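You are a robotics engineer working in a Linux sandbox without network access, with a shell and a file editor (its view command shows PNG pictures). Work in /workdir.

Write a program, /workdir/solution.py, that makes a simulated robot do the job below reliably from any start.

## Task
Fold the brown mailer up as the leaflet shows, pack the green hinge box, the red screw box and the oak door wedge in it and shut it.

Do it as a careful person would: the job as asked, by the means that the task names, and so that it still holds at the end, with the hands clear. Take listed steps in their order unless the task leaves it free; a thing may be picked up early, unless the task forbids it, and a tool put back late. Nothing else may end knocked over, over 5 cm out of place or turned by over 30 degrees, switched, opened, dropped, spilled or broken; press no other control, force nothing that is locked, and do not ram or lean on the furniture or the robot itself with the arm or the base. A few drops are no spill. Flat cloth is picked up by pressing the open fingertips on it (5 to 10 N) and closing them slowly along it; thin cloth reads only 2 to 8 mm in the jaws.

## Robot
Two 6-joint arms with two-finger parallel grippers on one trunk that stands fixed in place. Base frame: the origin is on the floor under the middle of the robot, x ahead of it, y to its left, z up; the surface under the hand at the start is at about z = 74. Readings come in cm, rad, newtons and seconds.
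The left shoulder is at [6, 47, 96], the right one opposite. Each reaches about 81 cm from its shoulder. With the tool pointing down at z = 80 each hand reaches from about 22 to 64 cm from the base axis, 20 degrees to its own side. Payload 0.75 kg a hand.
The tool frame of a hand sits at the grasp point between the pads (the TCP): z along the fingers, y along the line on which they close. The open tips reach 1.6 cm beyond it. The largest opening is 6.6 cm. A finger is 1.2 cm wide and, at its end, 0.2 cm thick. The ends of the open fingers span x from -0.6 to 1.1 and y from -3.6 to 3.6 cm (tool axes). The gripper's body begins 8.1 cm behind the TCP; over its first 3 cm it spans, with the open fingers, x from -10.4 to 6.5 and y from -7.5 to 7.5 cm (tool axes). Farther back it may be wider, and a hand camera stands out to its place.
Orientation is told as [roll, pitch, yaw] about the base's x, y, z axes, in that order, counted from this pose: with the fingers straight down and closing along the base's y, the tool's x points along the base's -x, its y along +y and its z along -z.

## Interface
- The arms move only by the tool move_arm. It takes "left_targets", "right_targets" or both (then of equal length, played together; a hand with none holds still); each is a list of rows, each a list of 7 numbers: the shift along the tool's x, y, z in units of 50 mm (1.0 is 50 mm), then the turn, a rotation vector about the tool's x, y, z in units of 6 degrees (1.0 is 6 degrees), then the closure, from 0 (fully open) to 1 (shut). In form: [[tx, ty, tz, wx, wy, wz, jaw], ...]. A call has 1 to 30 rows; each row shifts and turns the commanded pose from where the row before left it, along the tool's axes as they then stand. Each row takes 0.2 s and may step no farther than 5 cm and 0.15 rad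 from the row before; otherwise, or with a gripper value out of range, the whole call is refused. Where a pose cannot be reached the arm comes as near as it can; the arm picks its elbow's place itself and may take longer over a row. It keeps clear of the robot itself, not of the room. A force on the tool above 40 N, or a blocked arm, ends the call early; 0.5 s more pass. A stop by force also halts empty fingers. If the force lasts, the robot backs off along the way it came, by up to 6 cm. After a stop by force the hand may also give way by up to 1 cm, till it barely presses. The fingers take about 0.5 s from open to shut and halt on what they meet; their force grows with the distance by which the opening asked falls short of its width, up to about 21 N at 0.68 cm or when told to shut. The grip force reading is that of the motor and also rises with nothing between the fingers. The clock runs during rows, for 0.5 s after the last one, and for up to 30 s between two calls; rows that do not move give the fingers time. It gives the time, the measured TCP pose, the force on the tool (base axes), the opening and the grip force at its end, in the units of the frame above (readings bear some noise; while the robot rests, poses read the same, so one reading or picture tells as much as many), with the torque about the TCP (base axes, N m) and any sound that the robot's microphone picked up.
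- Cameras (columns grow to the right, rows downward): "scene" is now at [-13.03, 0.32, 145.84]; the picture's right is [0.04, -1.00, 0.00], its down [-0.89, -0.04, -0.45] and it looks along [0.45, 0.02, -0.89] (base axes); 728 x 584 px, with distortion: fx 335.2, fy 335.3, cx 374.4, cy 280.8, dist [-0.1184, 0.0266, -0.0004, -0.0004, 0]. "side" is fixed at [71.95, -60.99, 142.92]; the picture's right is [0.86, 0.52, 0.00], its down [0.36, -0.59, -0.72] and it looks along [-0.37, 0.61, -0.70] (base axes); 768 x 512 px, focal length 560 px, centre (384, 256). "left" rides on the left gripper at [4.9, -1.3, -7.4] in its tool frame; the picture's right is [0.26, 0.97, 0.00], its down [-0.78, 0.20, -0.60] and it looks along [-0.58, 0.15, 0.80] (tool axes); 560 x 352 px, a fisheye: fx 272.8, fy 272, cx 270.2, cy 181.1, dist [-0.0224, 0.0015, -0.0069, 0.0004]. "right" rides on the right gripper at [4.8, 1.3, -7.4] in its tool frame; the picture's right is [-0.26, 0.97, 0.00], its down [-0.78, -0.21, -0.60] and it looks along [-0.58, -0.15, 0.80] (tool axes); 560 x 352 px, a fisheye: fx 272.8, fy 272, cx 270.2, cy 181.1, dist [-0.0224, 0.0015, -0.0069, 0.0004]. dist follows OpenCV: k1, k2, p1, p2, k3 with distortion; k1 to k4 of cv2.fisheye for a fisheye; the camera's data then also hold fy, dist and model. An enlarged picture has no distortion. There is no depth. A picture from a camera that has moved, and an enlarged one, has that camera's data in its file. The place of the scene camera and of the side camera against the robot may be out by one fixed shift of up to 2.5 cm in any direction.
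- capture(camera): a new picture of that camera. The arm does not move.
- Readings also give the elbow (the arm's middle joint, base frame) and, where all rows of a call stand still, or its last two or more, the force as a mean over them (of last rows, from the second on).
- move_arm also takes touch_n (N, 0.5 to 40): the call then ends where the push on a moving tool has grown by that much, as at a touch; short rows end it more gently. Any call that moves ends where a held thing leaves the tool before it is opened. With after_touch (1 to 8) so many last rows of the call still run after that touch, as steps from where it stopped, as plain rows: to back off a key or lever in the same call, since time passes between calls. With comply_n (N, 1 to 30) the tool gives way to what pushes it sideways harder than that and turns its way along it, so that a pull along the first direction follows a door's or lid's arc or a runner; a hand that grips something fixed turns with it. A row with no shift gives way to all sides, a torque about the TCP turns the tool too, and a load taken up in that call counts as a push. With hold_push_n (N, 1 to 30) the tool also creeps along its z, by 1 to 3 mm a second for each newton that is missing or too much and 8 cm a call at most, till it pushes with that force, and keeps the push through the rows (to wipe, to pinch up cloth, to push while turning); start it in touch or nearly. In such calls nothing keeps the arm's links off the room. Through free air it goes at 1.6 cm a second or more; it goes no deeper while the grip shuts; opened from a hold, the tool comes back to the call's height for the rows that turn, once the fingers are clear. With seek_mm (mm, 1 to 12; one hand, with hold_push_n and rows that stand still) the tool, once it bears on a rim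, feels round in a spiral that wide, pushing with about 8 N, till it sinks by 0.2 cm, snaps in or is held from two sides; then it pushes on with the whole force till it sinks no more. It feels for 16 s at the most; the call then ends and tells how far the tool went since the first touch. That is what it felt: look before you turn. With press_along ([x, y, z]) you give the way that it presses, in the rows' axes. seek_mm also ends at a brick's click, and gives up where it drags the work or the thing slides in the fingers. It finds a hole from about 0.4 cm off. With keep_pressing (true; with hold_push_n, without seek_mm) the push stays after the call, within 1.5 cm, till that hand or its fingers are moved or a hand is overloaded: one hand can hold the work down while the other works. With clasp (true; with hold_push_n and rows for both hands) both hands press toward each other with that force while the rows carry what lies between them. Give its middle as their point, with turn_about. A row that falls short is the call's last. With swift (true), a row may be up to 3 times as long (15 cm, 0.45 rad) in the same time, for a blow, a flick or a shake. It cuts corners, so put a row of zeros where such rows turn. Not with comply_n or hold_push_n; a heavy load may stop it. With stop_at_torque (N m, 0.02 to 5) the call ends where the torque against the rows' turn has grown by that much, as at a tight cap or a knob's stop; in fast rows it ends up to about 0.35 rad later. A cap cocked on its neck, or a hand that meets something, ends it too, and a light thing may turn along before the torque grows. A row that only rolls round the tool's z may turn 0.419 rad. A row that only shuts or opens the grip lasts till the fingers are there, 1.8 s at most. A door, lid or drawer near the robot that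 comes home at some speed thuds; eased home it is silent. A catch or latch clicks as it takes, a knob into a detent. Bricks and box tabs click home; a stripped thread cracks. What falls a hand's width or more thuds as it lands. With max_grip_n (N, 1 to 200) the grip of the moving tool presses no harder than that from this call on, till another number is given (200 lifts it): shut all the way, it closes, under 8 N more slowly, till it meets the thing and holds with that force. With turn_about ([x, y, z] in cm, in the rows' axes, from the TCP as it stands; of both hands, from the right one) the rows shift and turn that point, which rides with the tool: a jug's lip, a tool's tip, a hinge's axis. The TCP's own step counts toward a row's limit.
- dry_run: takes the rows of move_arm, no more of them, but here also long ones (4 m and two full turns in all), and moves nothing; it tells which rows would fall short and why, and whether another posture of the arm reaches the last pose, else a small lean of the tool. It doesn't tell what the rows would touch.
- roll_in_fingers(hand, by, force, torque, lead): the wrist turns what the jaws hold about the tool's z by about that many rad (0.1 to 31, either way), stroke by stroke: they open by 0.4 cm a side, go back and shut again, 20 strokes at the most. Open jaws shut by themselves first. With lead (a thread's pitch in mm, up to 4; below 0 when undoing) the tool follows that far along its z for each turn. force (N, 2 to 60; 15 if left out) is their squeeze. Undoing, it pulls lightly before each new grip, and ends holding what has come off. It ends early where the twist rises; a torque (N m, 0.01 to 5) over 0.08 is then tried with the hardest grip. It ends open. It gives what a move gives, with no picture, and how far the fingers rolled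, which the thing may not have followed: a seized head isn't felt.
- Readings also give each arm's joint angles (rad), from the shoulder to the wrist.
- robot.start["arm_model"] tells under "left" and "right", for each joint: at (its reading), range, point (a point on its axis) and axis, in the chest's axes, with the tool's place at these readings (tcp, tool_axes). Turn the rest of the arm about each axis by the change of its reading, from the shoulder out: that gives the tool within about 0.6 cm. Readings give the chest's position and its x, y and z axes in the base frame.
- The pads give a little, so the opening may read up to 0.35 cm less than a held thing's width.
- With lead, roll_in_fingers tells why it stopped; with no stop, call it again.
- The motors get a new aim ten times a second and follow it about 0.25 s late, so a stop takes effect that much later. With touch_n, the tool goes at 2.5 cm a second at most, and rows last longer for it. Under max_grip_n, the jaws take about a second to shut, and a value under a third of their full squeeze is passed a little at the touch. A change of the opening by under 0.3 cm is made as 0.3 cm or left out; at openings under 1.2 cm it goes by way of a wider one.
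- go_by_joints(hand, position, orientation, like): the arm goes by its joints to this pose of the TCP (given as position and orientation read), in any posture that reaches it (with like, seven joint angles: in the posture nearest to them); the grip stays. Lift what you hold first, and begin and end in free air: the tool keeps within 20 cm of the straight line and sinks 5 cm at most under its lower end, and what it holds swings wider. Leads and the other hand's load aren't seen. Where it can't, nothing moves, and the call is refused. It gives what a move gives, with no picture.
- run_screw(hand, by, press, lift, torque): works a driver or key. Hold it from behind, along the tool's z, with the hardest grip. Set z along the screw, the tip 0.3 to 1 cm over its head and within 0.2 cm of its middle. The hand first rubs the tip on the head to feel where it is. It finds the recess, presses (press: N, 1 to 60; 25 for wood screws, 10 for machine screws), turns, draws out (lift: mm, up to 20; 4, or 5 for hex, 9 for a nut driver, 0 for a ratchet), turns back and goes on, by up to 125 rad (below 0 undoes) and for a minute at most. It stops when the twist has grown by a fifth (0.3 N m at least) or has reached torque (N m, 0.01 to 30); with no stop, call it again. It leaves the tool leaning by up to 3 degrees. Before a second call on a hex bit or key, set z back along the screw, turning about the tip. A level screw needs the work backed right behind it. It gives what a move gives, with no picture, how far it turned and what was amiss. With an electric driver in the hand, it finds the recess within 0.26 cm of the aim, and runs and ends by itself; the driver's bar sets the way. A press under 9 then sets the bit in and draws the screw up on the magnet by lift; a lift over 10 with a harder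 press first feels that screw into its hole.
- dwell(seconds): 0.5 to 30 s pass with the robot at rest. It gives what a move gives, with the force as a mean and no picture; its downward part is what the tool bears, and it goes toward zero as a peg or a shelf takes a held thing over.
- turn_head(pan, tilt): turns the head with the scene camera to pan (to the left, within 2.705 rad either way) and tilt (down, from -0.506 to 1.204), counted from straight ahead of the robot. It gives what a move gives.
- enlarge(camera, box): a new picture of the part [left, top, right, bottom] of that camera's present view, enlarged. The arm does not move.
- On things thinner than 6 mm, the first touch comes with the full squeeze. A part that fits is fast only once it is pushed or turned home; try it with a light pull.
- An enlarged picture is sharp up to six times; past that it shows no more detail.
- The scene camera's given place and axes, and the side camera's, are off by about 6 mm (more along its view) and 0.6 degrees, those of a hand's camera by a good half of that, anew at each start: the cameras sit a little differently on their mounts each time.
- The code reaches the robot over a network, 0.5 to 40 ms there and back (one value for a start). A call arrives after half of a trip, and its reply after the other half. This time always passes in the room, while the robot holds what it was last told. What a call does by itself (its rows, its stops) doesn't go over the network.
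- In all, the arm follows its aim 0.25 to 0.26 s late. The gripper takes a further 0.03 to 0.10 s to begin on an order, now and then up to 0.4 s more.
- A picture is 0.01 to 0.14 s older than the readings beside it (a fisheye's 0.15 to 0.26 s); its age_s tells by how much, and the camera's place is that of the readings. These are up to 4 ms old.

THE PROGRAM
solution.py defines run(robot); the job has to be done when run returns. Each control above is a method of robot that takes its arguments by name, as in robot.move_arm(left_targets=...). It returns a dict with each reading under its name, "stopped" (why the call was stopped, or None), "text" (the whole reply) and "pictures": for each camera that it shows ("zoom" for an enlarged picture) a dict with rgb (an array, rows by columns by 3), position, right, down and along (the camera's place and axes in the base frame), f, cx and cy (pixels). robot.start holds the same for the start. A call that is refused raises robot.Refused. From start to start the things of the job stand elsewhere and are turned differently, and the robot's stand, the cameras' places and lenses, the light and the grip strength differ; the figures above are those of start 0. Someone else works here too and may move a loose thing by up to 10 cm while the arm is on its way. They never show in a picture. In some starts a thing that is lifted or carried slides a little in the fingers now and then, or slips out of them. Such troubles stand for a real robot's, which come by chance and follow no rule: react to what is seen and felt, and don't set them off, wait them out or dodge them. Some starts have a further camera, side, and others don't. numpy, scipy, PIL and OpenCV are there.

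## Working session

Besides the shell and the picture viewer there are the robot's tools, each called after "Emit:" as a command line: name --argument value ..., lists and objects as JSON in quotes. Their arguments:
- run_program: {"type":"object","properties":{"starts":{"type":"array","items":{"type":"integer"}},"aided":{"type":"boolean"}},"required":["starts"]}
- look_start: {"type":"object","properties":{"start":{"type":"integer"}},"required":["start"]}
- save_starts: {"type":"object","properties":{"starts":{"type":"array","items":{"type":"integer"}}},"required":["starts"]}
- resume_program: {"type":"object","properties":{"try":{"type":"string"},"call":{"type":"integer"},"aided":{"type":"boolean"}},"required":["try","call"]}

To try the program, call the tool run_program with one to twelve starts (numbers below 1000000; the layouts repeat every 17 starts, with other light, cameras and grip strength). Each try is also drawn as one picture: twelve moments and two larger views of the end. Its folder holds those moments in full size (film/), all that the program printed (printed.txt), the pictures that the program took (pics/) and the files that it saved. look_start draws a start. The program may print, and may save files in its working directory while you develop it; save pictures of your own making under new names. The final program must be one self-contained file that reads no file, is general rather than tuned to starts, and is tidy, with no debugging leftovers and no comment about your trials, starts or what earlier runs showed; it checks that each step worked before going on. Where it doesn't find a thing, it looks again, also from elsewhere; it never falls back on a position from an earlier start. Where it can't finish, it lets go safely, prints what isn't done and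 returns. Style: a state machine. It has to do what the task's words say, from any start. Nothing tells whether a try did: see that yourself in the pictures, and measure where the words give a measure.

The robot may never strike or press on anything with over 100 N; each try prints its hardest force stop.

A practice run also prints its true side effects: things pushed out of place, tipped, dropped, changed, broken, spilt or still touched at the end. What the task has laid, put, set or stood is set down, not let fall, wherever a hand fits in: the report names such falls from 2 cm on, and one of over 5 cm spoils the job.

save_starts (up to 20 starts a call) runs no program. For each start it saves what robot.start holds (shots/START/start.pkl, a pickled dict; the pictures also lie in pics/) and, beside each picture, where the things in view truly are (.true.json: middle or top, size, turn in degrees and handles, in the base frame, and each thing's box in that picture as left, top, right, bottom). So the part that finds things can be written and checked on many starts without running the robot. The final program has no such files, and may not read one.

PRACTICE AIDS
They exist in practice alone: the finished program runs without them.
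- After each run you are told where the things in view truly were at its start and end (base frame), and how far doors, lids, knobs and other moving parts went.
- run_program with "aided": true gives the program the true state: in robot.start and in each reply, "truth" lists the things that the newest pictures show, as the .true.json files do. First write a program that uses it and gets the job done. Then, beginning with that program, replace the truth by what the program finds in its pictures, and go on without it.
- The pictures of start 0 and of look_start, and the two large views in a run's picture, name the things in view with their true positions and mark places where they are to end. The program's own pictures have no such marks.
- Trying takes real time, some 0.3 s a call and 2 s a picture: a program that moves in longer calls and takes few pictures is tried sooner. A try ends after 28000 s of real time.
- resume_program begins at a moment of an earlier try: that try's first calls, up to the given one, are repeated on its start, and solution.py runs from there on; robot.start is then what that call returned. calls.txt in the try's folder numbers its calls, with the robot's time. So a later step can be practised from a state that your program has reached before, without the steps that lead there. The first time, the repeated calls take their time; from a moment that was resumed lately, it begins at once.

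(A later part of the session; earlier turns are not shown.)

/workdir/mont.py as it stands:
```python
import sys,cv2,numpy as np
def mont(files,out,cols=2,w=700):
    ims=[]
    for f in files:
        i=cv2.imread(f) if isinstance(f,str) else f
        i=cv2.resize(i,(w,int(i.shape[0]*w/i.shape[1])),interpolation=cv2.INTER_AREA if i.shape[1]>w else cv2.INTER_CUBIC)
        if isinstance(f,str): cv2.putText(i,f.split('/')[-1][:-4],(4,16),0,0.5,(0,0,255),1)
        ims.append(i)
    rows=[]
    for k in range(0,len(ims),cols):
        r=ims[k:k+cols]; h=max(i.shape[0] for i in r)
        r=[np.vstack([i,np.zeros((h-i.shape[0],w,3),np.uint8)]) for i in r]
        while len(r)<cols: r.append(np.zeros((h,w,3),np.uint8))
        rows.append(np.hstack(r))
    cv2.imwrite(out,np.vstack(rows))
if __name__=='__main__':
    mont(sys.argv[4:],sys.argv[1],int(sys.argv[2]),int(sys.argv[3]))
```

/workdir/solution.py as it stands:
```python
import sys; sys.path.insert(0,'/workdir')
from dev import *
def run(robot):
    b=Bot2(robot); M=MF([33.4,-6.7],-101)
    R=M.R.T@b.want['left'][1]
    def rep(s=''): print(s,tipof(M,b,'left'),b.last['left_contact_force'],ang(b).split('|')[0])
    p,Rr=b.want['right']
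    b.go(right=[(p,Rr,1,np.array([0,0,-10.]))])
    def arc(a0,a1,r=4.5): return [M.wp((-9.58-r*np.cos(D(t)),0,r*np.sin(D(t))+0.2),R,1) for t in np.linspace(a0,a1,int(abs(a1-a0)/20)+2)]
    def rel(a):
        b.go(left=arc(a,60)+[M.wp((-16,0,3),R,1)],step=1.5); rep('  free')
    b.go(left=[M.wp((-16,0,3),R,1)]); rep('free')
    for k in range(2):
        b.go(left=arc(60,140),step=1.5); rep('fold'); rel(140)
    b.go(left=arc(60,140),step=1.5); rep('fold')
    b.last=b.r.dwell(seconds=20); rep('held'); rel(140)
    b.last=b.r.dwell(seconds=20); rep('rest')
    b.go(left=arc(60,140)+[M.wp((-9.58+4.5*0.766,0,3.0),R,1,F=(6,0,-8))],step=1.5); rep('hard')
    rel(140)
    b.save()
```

View /workdir/v/leaf.png

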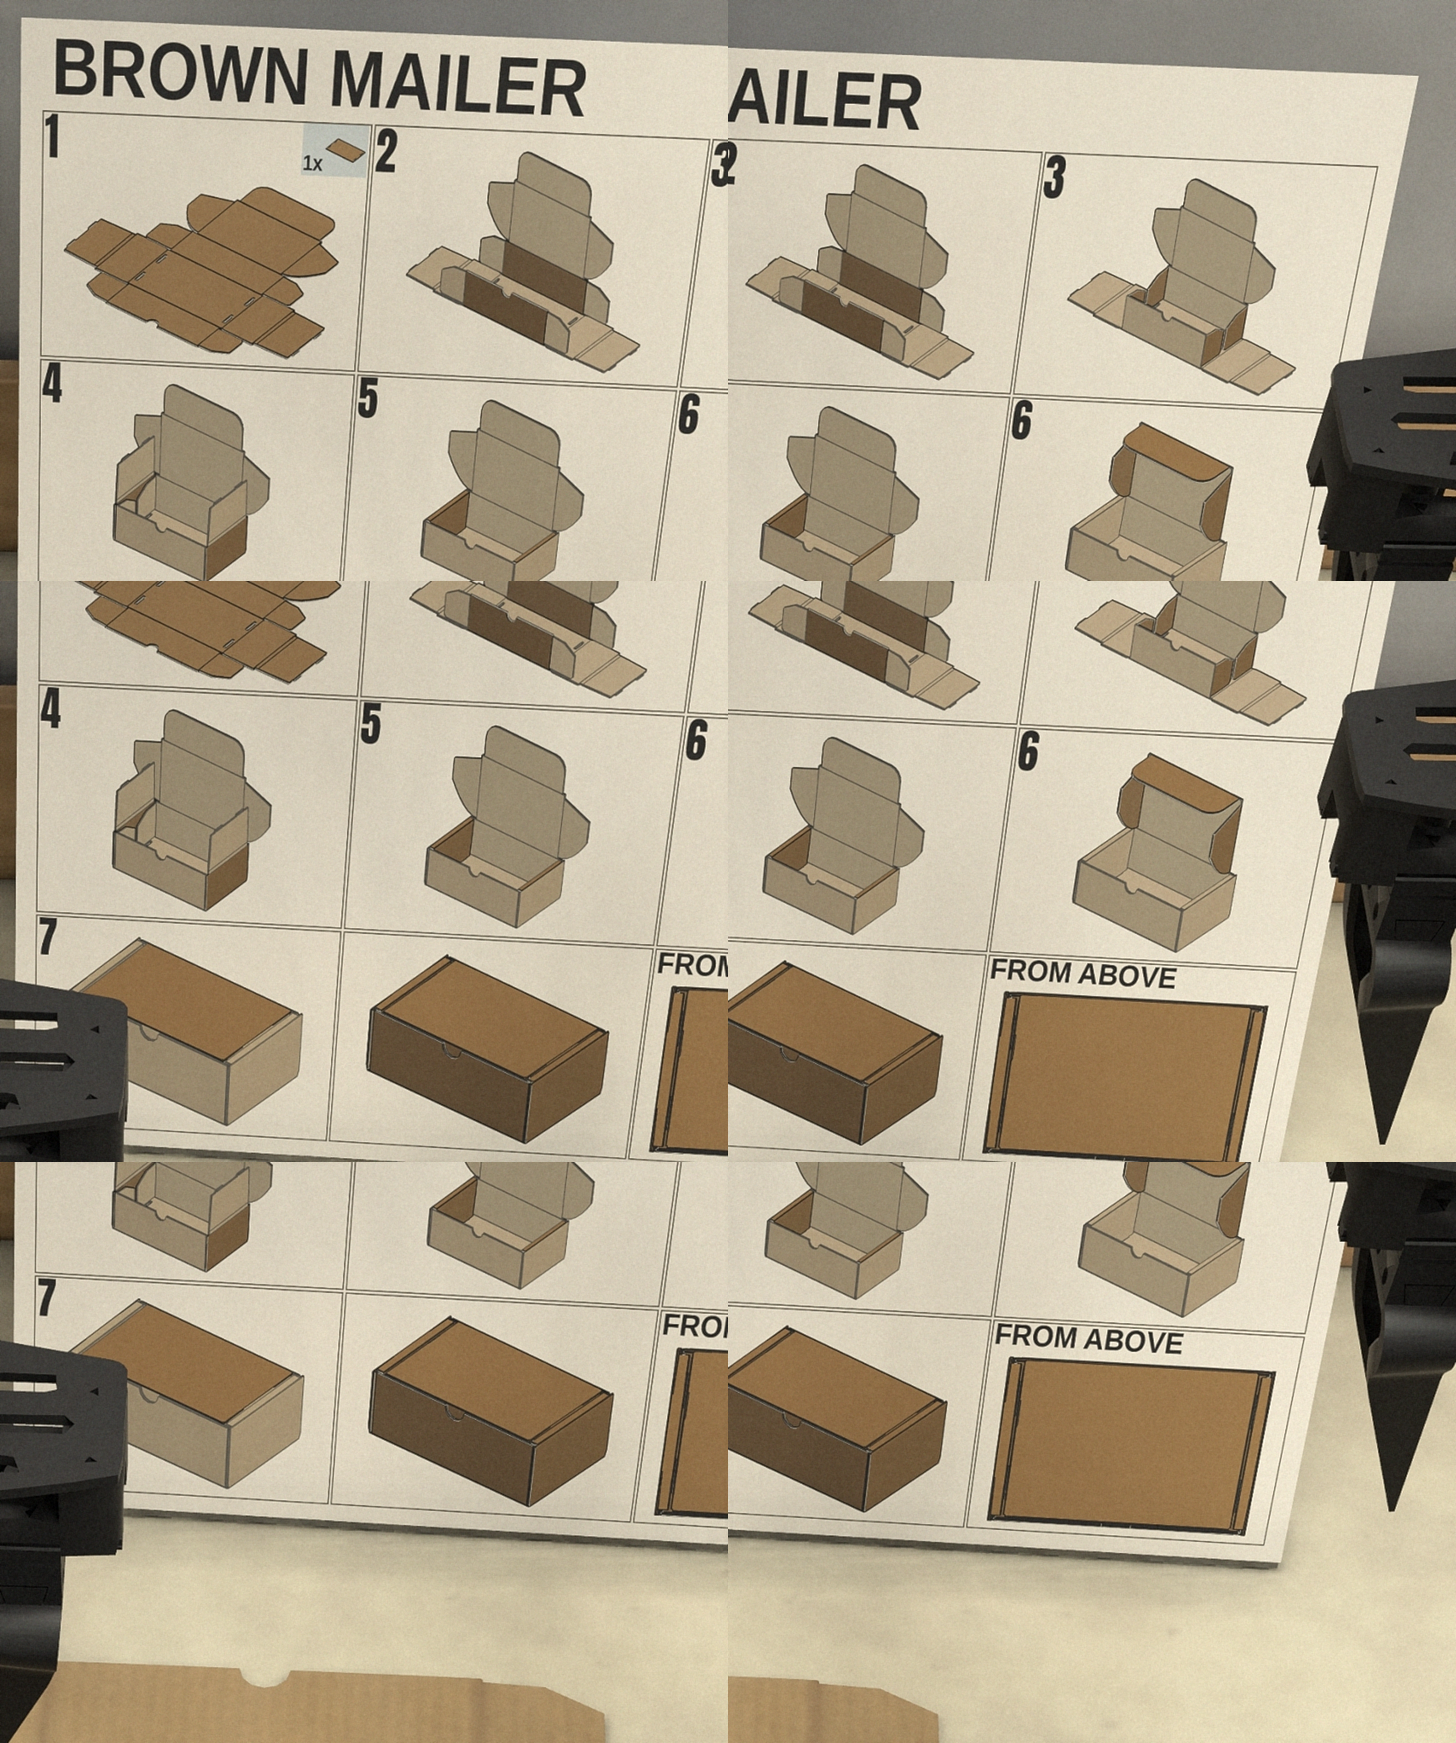

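```bash
cd /workdir && cat an3.py && cat runs/012_start6/solution.py && cat runs/011_start6/solution.py && cat runs/012_start6/printed.txt
```

```text
from fit0 import *
np.set_printoptions(precision=2,suppress=True,linewidth=200)
out=pickle.load(open('cal4.pkl','rb')); s=pickle.load(open('shots/6/start.pkl','rb'))
K={h:Kin(s['arm_model'][h]) for h in ('left','right')}
def grav(K,q):
    p,R,Jm,P=K.fk(q,True); A=Jm[3:].T
    pts=[(1,(P[1]+P[2])/2+0.2*(P[2]-P[1]),0.8),(2,(P[2]+P[3])/2,0.4),(3,(P[3]+P[4])/2,0.35),(4,(P[4]+P[5])/2,0.12),(5,p+R@[-1.5,0,-10],0.6)]
    return np.array([sum(A[i]@np.cross(c-P[i],[0,0,-9.81*m])/100 for l,c,m in pts if l>=i) for i in range(6)])
def run(use):
  def f(z,show=False):
    res=[]
    for h,c,r,x,n in out:
        y=z[3:27] if h=='left' else z[27:51]
        q=np.array(r[h+'_joint angles'])[J]; p,R=K[h].fk(q); g=grav(K[h],q)
        p2,R2=K[h].fk(q+D(y[:6]+use[0]*y[12:18]*g+use[1]*y[18:24]*np.tanh(g/0.05)))
        pr=np.array(r[h+'_position']); Rr=ori2R(r[h+'_orientation'])
        lc=Rr.T@(c['position']-pr)
        pc=pr+(p2-p)+R2@R.T@Rr@(lc+y[6:9]); dR=R2@R.T@Rr@rv(D(y[9:12]))@Rr.T
        o=np.array([32.4,-5.9,74]); pm=Rz(z[2])@(c['position']+x[:3]-o)+o+[z[0],z[1],0]
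        e=np.r_[pc-pm,np.degrees(lg(dR@(Rz(z[2])@rv(x[3:])).T))]
        if show: print(h,e,g)
        res+=list(e*[20,20,20,4,4,4])
    pri=np.r_[[1/0.04,1/0.04,1/0.3],np.tile(np.r_[[1/2]*6,[1/0.3]*3,[1/0.4]*3,[1/1]*6,[1/0.5]*6],2)]
    return np.r_[res,z*pri]
  z=least_squares(f,np.zeros(51)).x; e=f(z,use==(1,1))[:-51].reshape(-1,6)/[20,20,20,4,4,4]
  print(use,'rms',np.sqrt((e**2).mean(0)),z[:3]); print(z[3:27].reshape(4,6)); print(z[27:].reshape(4,6))
for u in ((0,0),(1,0),(1,1)): run(u)
import sys; sys.path.insert(0,'/workdir')
from dev import *
def run(robot):
    b=Bot2(robot); M=MF([32.4,-5.9],-98)
    RR=frame(az(170,55),az(80,0))
    def RL(p):
        R=frame(az(0,p),az(0,p-90))
        return R@Rz(180) if R[1,0]>0 else R
    side=-1 if RL(40)[2,1]>0 else 1
    R=RL(70)
    b.goq(left=M.wp((-26,0,8),R,0,side),right=M.wp((5,0,8),RR,1))
    def rep(s=''): print(s,tipof(M,b,'left',side),b.last['left_contact_force'],ang(b).split('|')[0])
    b.go(right=[M.wp((5,0,1.5),RR,1)],left=[M.wp((-23.5,0,1.2),R,0,side)],step=1.5)
    b.go(right=[M.wp((5,0,0.6),RR,1,F=(0,0,-12))],left=[M.wp((-23.5,0,-0.6),R,0,side)],step=0.4)
    z0=tipof(M,b,'left',side)[2]
    b.go(left=[M.wp((-22.4,0,z0),R,0,side,F=(3,0,-2)),M.wp((-22.4,0,z0),R,0,side,F=(6,0,-2))],step=0.4)
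    r=6.2
    b.go(left=[M.wp((-16.2-r*np.cos(D(t)),0,z0+r*np.sin(D(t))),R,0,side,F=az(0,t)*6) for t in range(5,71,5)],step=0.7); rep()
    b.go(left=[M.wp((-18.5,0,8),R,0,side),M.wp((-25,0,7),RL(45),1),M.wp((-24,0,1),RL(45),1)],step=1.5); rep('off')
    R=RL(45)
    b.go(left=[M.wp((-20,0,1),R,1),M.wp((-17,0,3),R,1)],step=1); rep()
    def arc(a0,a1,r=4.5): return [M.wp((-9.58-r*np.cos(D(t)),0,r*np.sin(D(t))+0.2),R,1) for t in np.linspace(a0,a1,int(abs(a1-a0)/10)+1)]
    b.go(left=[M.wp((-14.5,0,3),R,1)],step=1); rep()
    a0=40
    for a in (70,90,110,130,150,165):
        b.go(left=arc(a0,a),step=1); rep(a)
        if a in(110,165): view(b,M,'scene',at=(-8,0,4),half=70)
        a0=max(25,a-75)
        b.go(left=arc(a,a0),step=1); rep('  back')
    view(b,M,'scene',at=(-8,0,4),half=70)
    b.save()
import sys; sys.path.insert(0,'/workdir')
from dev import *
def run(robot):
    b=Bot2(robot); M=MF([32.4,-5.9],-98)
    RR=frame(az(170,70),az(80,0))
    def RL(p):
        R=frame(az(0,p),az(0,p-90))
        return R@Rz(180) if R[1,0]>0 else R
    side=-1 if RL(40)[2,1]>0 else 1
    R=RL(70)
    b.goq(left=M.wp((-26,0,8),R,0,side),right=M.wp((3,0,8),RR,1))
    def rep(s=''): print(s,tipof(M,b,'left',side),b.last['left_contact_force'],ang(b).split('|')[0])
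    b.go(right=[M.wp((3,0,1.5),RR,1)],left=[M.wp((-23.5,0,1.2),R,0,side)],step=1.5)
    b.go(right=[M.wp((3,0,0.5),RR,1,F=(0,0,-12))],left=[M.wp((-23.5,0,-0.6),R,0,side)],step=0.4); rep()
    z0=tipof(M,b,'left',side)[2]
    b.go(left=[M.wp((-22.4,0,z0),R,0,side,F=(3,0,-2)),M.wp((-22.4,0,z0),R,0,side,F=(6,0,-2))],step=0.4); rep()
    for a in (20,40,60,80):
        r=6.2
        b.go(left=[M.wp((-16.2-r*np.cos(D(t)),0,z0+r*np.sin(D(t))),R,0,side,F=az(0,t)*6) for t in range(a-15,a+1,5)],step=0.7); rep(a)
    view(b,M,'scene',at=(-15,0,4),half=70)
    b.go(left=[M.wp((-17.5,0,9),R,0,side),M.wp((-26,0,9),RL(50),1)],step=1); rep('off')
    view(b,M,'scene',at=(-15,0,4),half=70)
    b.last=b.r.dwell(seconds=5); rep('dw')
    b.save()
goq left [0.64 0.32 1.94 0.45 0.76 0.19]
goq right [0.84 0.28 2.19 1.17 0.26 1.63]
 [-18.78   0.06   5.66] [-1.4, 6.0, 4.2] lI=55 lT=14 
off [-23.79   0.16   1.19] [-2.5, 1.5, 1.8] lI=23 
 [-17.28   0.2    2.97] [-0.7, 3.1, -3.8] lI=47 lO=11 lT=12 
 [-15.86   0.8    2.91] [-7.2, 18.0, 8.0] lI=36 lO=26 lT=9 
70 [-11.6    0.47   4.28] [1.0, 2.7, -1.0] lI=24 lO=68 lT=3 
  back [-13.51  -0.14   2.23] [1.0, 0.0, 2.1] lI=23 lO=47 lT=3 
90 [-9.79  0.21  4.63] [-3.9, 5.2, 1.3] lI=23 lO=90 lT=3 
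  back [-13.49  -0.27   2.31] [1.0, -1.1, 2.1] lI=23 lO=47 lT=3 
110 [-8.25  0.21  4.43] [-3.4, 5.5, 2.5] lI=23 lO=108 lT=2 
  back [-13.05  -0.25   2.85] [1.2, -1.1, 0.8] lI=23 lO=53 lT=2 
130 [-6.86  0.34  3.68] [-1.9, 5.8, 3.0] lI=23 lO=127 lT=2 
  back [-11.94  -0.22   3.93] [1.4, -2.8, -1.3] lI=23 lO=64 lT=2 
150 [-5.99  0.18  2.76] [-8.2, 15.1, 12.4] lI=23 lO=142 lT=2 
  back [-10.59  -0.37   4.45] [3.7, -3.7, -3.0] lI=23 lO=81 lT=2 
STOP 43.3 stopped in row 10 (left hand): the force on the tool passed its limit at 40 N (the readings are from after the stop); the commanded pose is now the measured one
165 [-5.54  0.53  2.96] [-0.3, 4.0, 3.8] lI=23 lO=141 lT=2 rO=1 
  back [-9.7  -0.47  4.35] [4.0, -4.0, -2.7] lI=23 lO=84 lT=2 
```

```bash
cd /workdir && head -8 runs/013_start6/calls.txt | cut -c1-200; tail -3 runs/013_start6/calls.txt | cut -c1-200; python3 -c "
import pickle,numpy as np
s=pickle.load(open('shots/6/start.pkl','rb'))
print(s.keys())
for h in ('left','right'):
  print(s['arm_model'][h])
print({k:v for k,v in s['pictures']['scene'].items() if k!='rgb'})
l=pickle.load(open('runs/013_start6/log.pkl','rb')); print(l[-1]['r'].keys()); print(l[-1]['r']['text'][:1500])
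"
```

```text
1 5.1 s move_arm
2 6.6 s move_arm
3 8.1 s move_arm
4 9.5 s move_arm
5 12.8 s move_arm
6 16.1 s move_arm
7 18.5 s move_arm
8 19.6 s move_arm
33 102.6 s dwell
34 104.9 s move_arm
35 107.2 s move_arm
dict_keys(['stopped', 'text', 't', 'left_position', 'left_orientation', 'left_contact_force', 'left_torque', 'left_grip_width', 'left_grasp_force', 'left_joint angles', 'left_elbow', 'right_position', 'right_orientation', 'right_contact_force', 'right_torque', 'right_grip_width', 'right_grasp_force', 'right_joint angles', 'right_elbow', 'chest position', 'chest axes', 'head pan, tilt', 'pictures', 'arm_model'])
{'at': [0.95243, 0.51225, 0.0, 0.97407, 0.00052, 1.67744, 0.94719], 'range': [[-3.05433, 3.05433], [-1.81514, 1.22173], [0.0, 0.0], [0.03491, 3.10669], [-3.05433, 3.05433], [-1.8326, 2.19911], [-3.05433, 3.05433]], 'point': [[6.0, 47.0, -4.81], [6.0, 47.0, 0.0], [6.0, 47.0, 0.0], [17.53, 30.79, 23.23], [29.09, 14.55, 24.92], [34.86, 6.43, 25.76], [34.72, 6.62, 15.29]], 'axis': [[0.0, 0.0, -1.0], [0.8148, 0.5797, 0.0], [0.0, 0.0, 0.0], [0.8148, 0.5797, 0.0], [-0.5776, 0.8119, -0.0844], [0.8149, 0.5796, -0.0006], [0.0133, -0.0177, 0.9998]], 'slides': [False, False, False, False, False, False, False], 'tcp': [34.6, 6.78, 5.79], 'tool_axes': [[-0.9999, 0.0044, 0.0126], [0.0047, 0.9998, 0.0176], [-0.0125, 0.0177, -0.9998]]}
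{'at': [0.56374, 0.21869, 0.0, 1.50657, 0.00017, 1.43623, 0.5599], 'range': [[-3.05433, 3.05433], [-1.81514, 1.22173], [0.0, 0.0], [0.03491, 3.10669], [-3.05433, 3.05433], [-1.8326, 2.19911], [-3.05433, 3.05433]], 'point': [[6.0, -47.0, -4.8], [6.0, -47.0, 0.0], [6.0, -47.0, 0.0], [16.41, -40.42, 27.99], [33.12, -29.86, 24.92], [41.47, -24.58, 23.38], [41.29, -24.69, 12.91]], 'axis': [[0.0, 0.0, 1.0], [-0.5343, 0.8453, 0.0], [0.0, 0.0, 0.0], [-0.5343, 0.8453, 0.0], [0.8353, 0.5279, -0.1538], [-0.5343, 0.8453, 0.0002], [-0.0169, -0.0104, -0.9998]], 'slides': [False, False, False, False, False, False, False], 'tcp': [41.14, -24.79, 3.41], 'tool_axes': [[-0.9999, -0.0029, 0.0161], [-0.003, 0.9999, -0.0104], [-0.0161, -0.0104, -0.9998]]}
{'position': array([-12.02,  -0.81, 146.76]), 'right': array([-0.0928, -0.9957,  0.    ]), 'down': array([-0.8328,  0.0776, -0.5481]), 'along': array([ 0.5457, -0.0509, -0.8364]), 'f': 348.5, 'cx': 374.4, 'cy': 280.8, 'fy': 348.6, 'dist': array([-0.1184,  0.0266, -0.0004, -0.0004,  0.    ]), 'model': 'radial', 'age_s': 0.109}
dict_keys(['stopped', 'text', 't', 'left_position', 'left_orientation', 'left_contact_force', 'left_torque', 'left_grip_width', 'left_grasp_force', 'left_joint angles', 'left_elbow', 'right_position', 'right_orientation', 'right_contact_force', 'right_torque', 'right_grip_width', 'right_grasp_force', 'right_joint angles', 'right_elbow', "left joints allow a turn about the tool's z of", 'chest position', 'chest axes', 'head pan, tilt', 'stops so far', 'truth'])
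t: 107.2
left_position: [37.64, 10.45, 79.4]
left_orientation: [-0.826, 0.005, -0.072]
left_contact_force: [4.0, -2.9, -3.4]
left_torque: [0.06, -0.03, 0.06]
left_grip_width: 0.0
left_grasp_force: 25.7
left_joint angles: [0.59, 0.604, 0.0, 1.915, 1.41, 0.707, -0.663]
left_elbow: [24.21, 34.81, 117.31]
right_position: [32.05, -11.11, 76.1]
right_orientation: [0.01, 0.647, -1.833]
right_contact_force: [1.7, -0.6, 10.8]
right_torque: [0.08, -0.08, 0.03]
right_grip_width: 0.0
right_grasp_force: 25.8
right_joint angles: [0.819, 0.524, 0.0, 2.166, 2.028, 0.312, 0.691]
right_elbow: [19.79, -32.3, 118.99]
left joints allow a turn about the tool's z of: [2.269, -3.665]
chest position: [-0.02, 0.01, 96.01]
chest axes: [[1.0, 0.0, 0.0001], [0.0, 1.0, -0.0001], [-0.0001, 0.0001, 1.0]]
head pan, tilt: [-0.093, 0.991]
stops so far: 1, the hardest at 40 N
```

```bash
cd /workdir && python3 mont.py v/a.png 3 620 shots/{1,4,6,10,13,15}/pics/000_side.png
```

```text
(no output)
```

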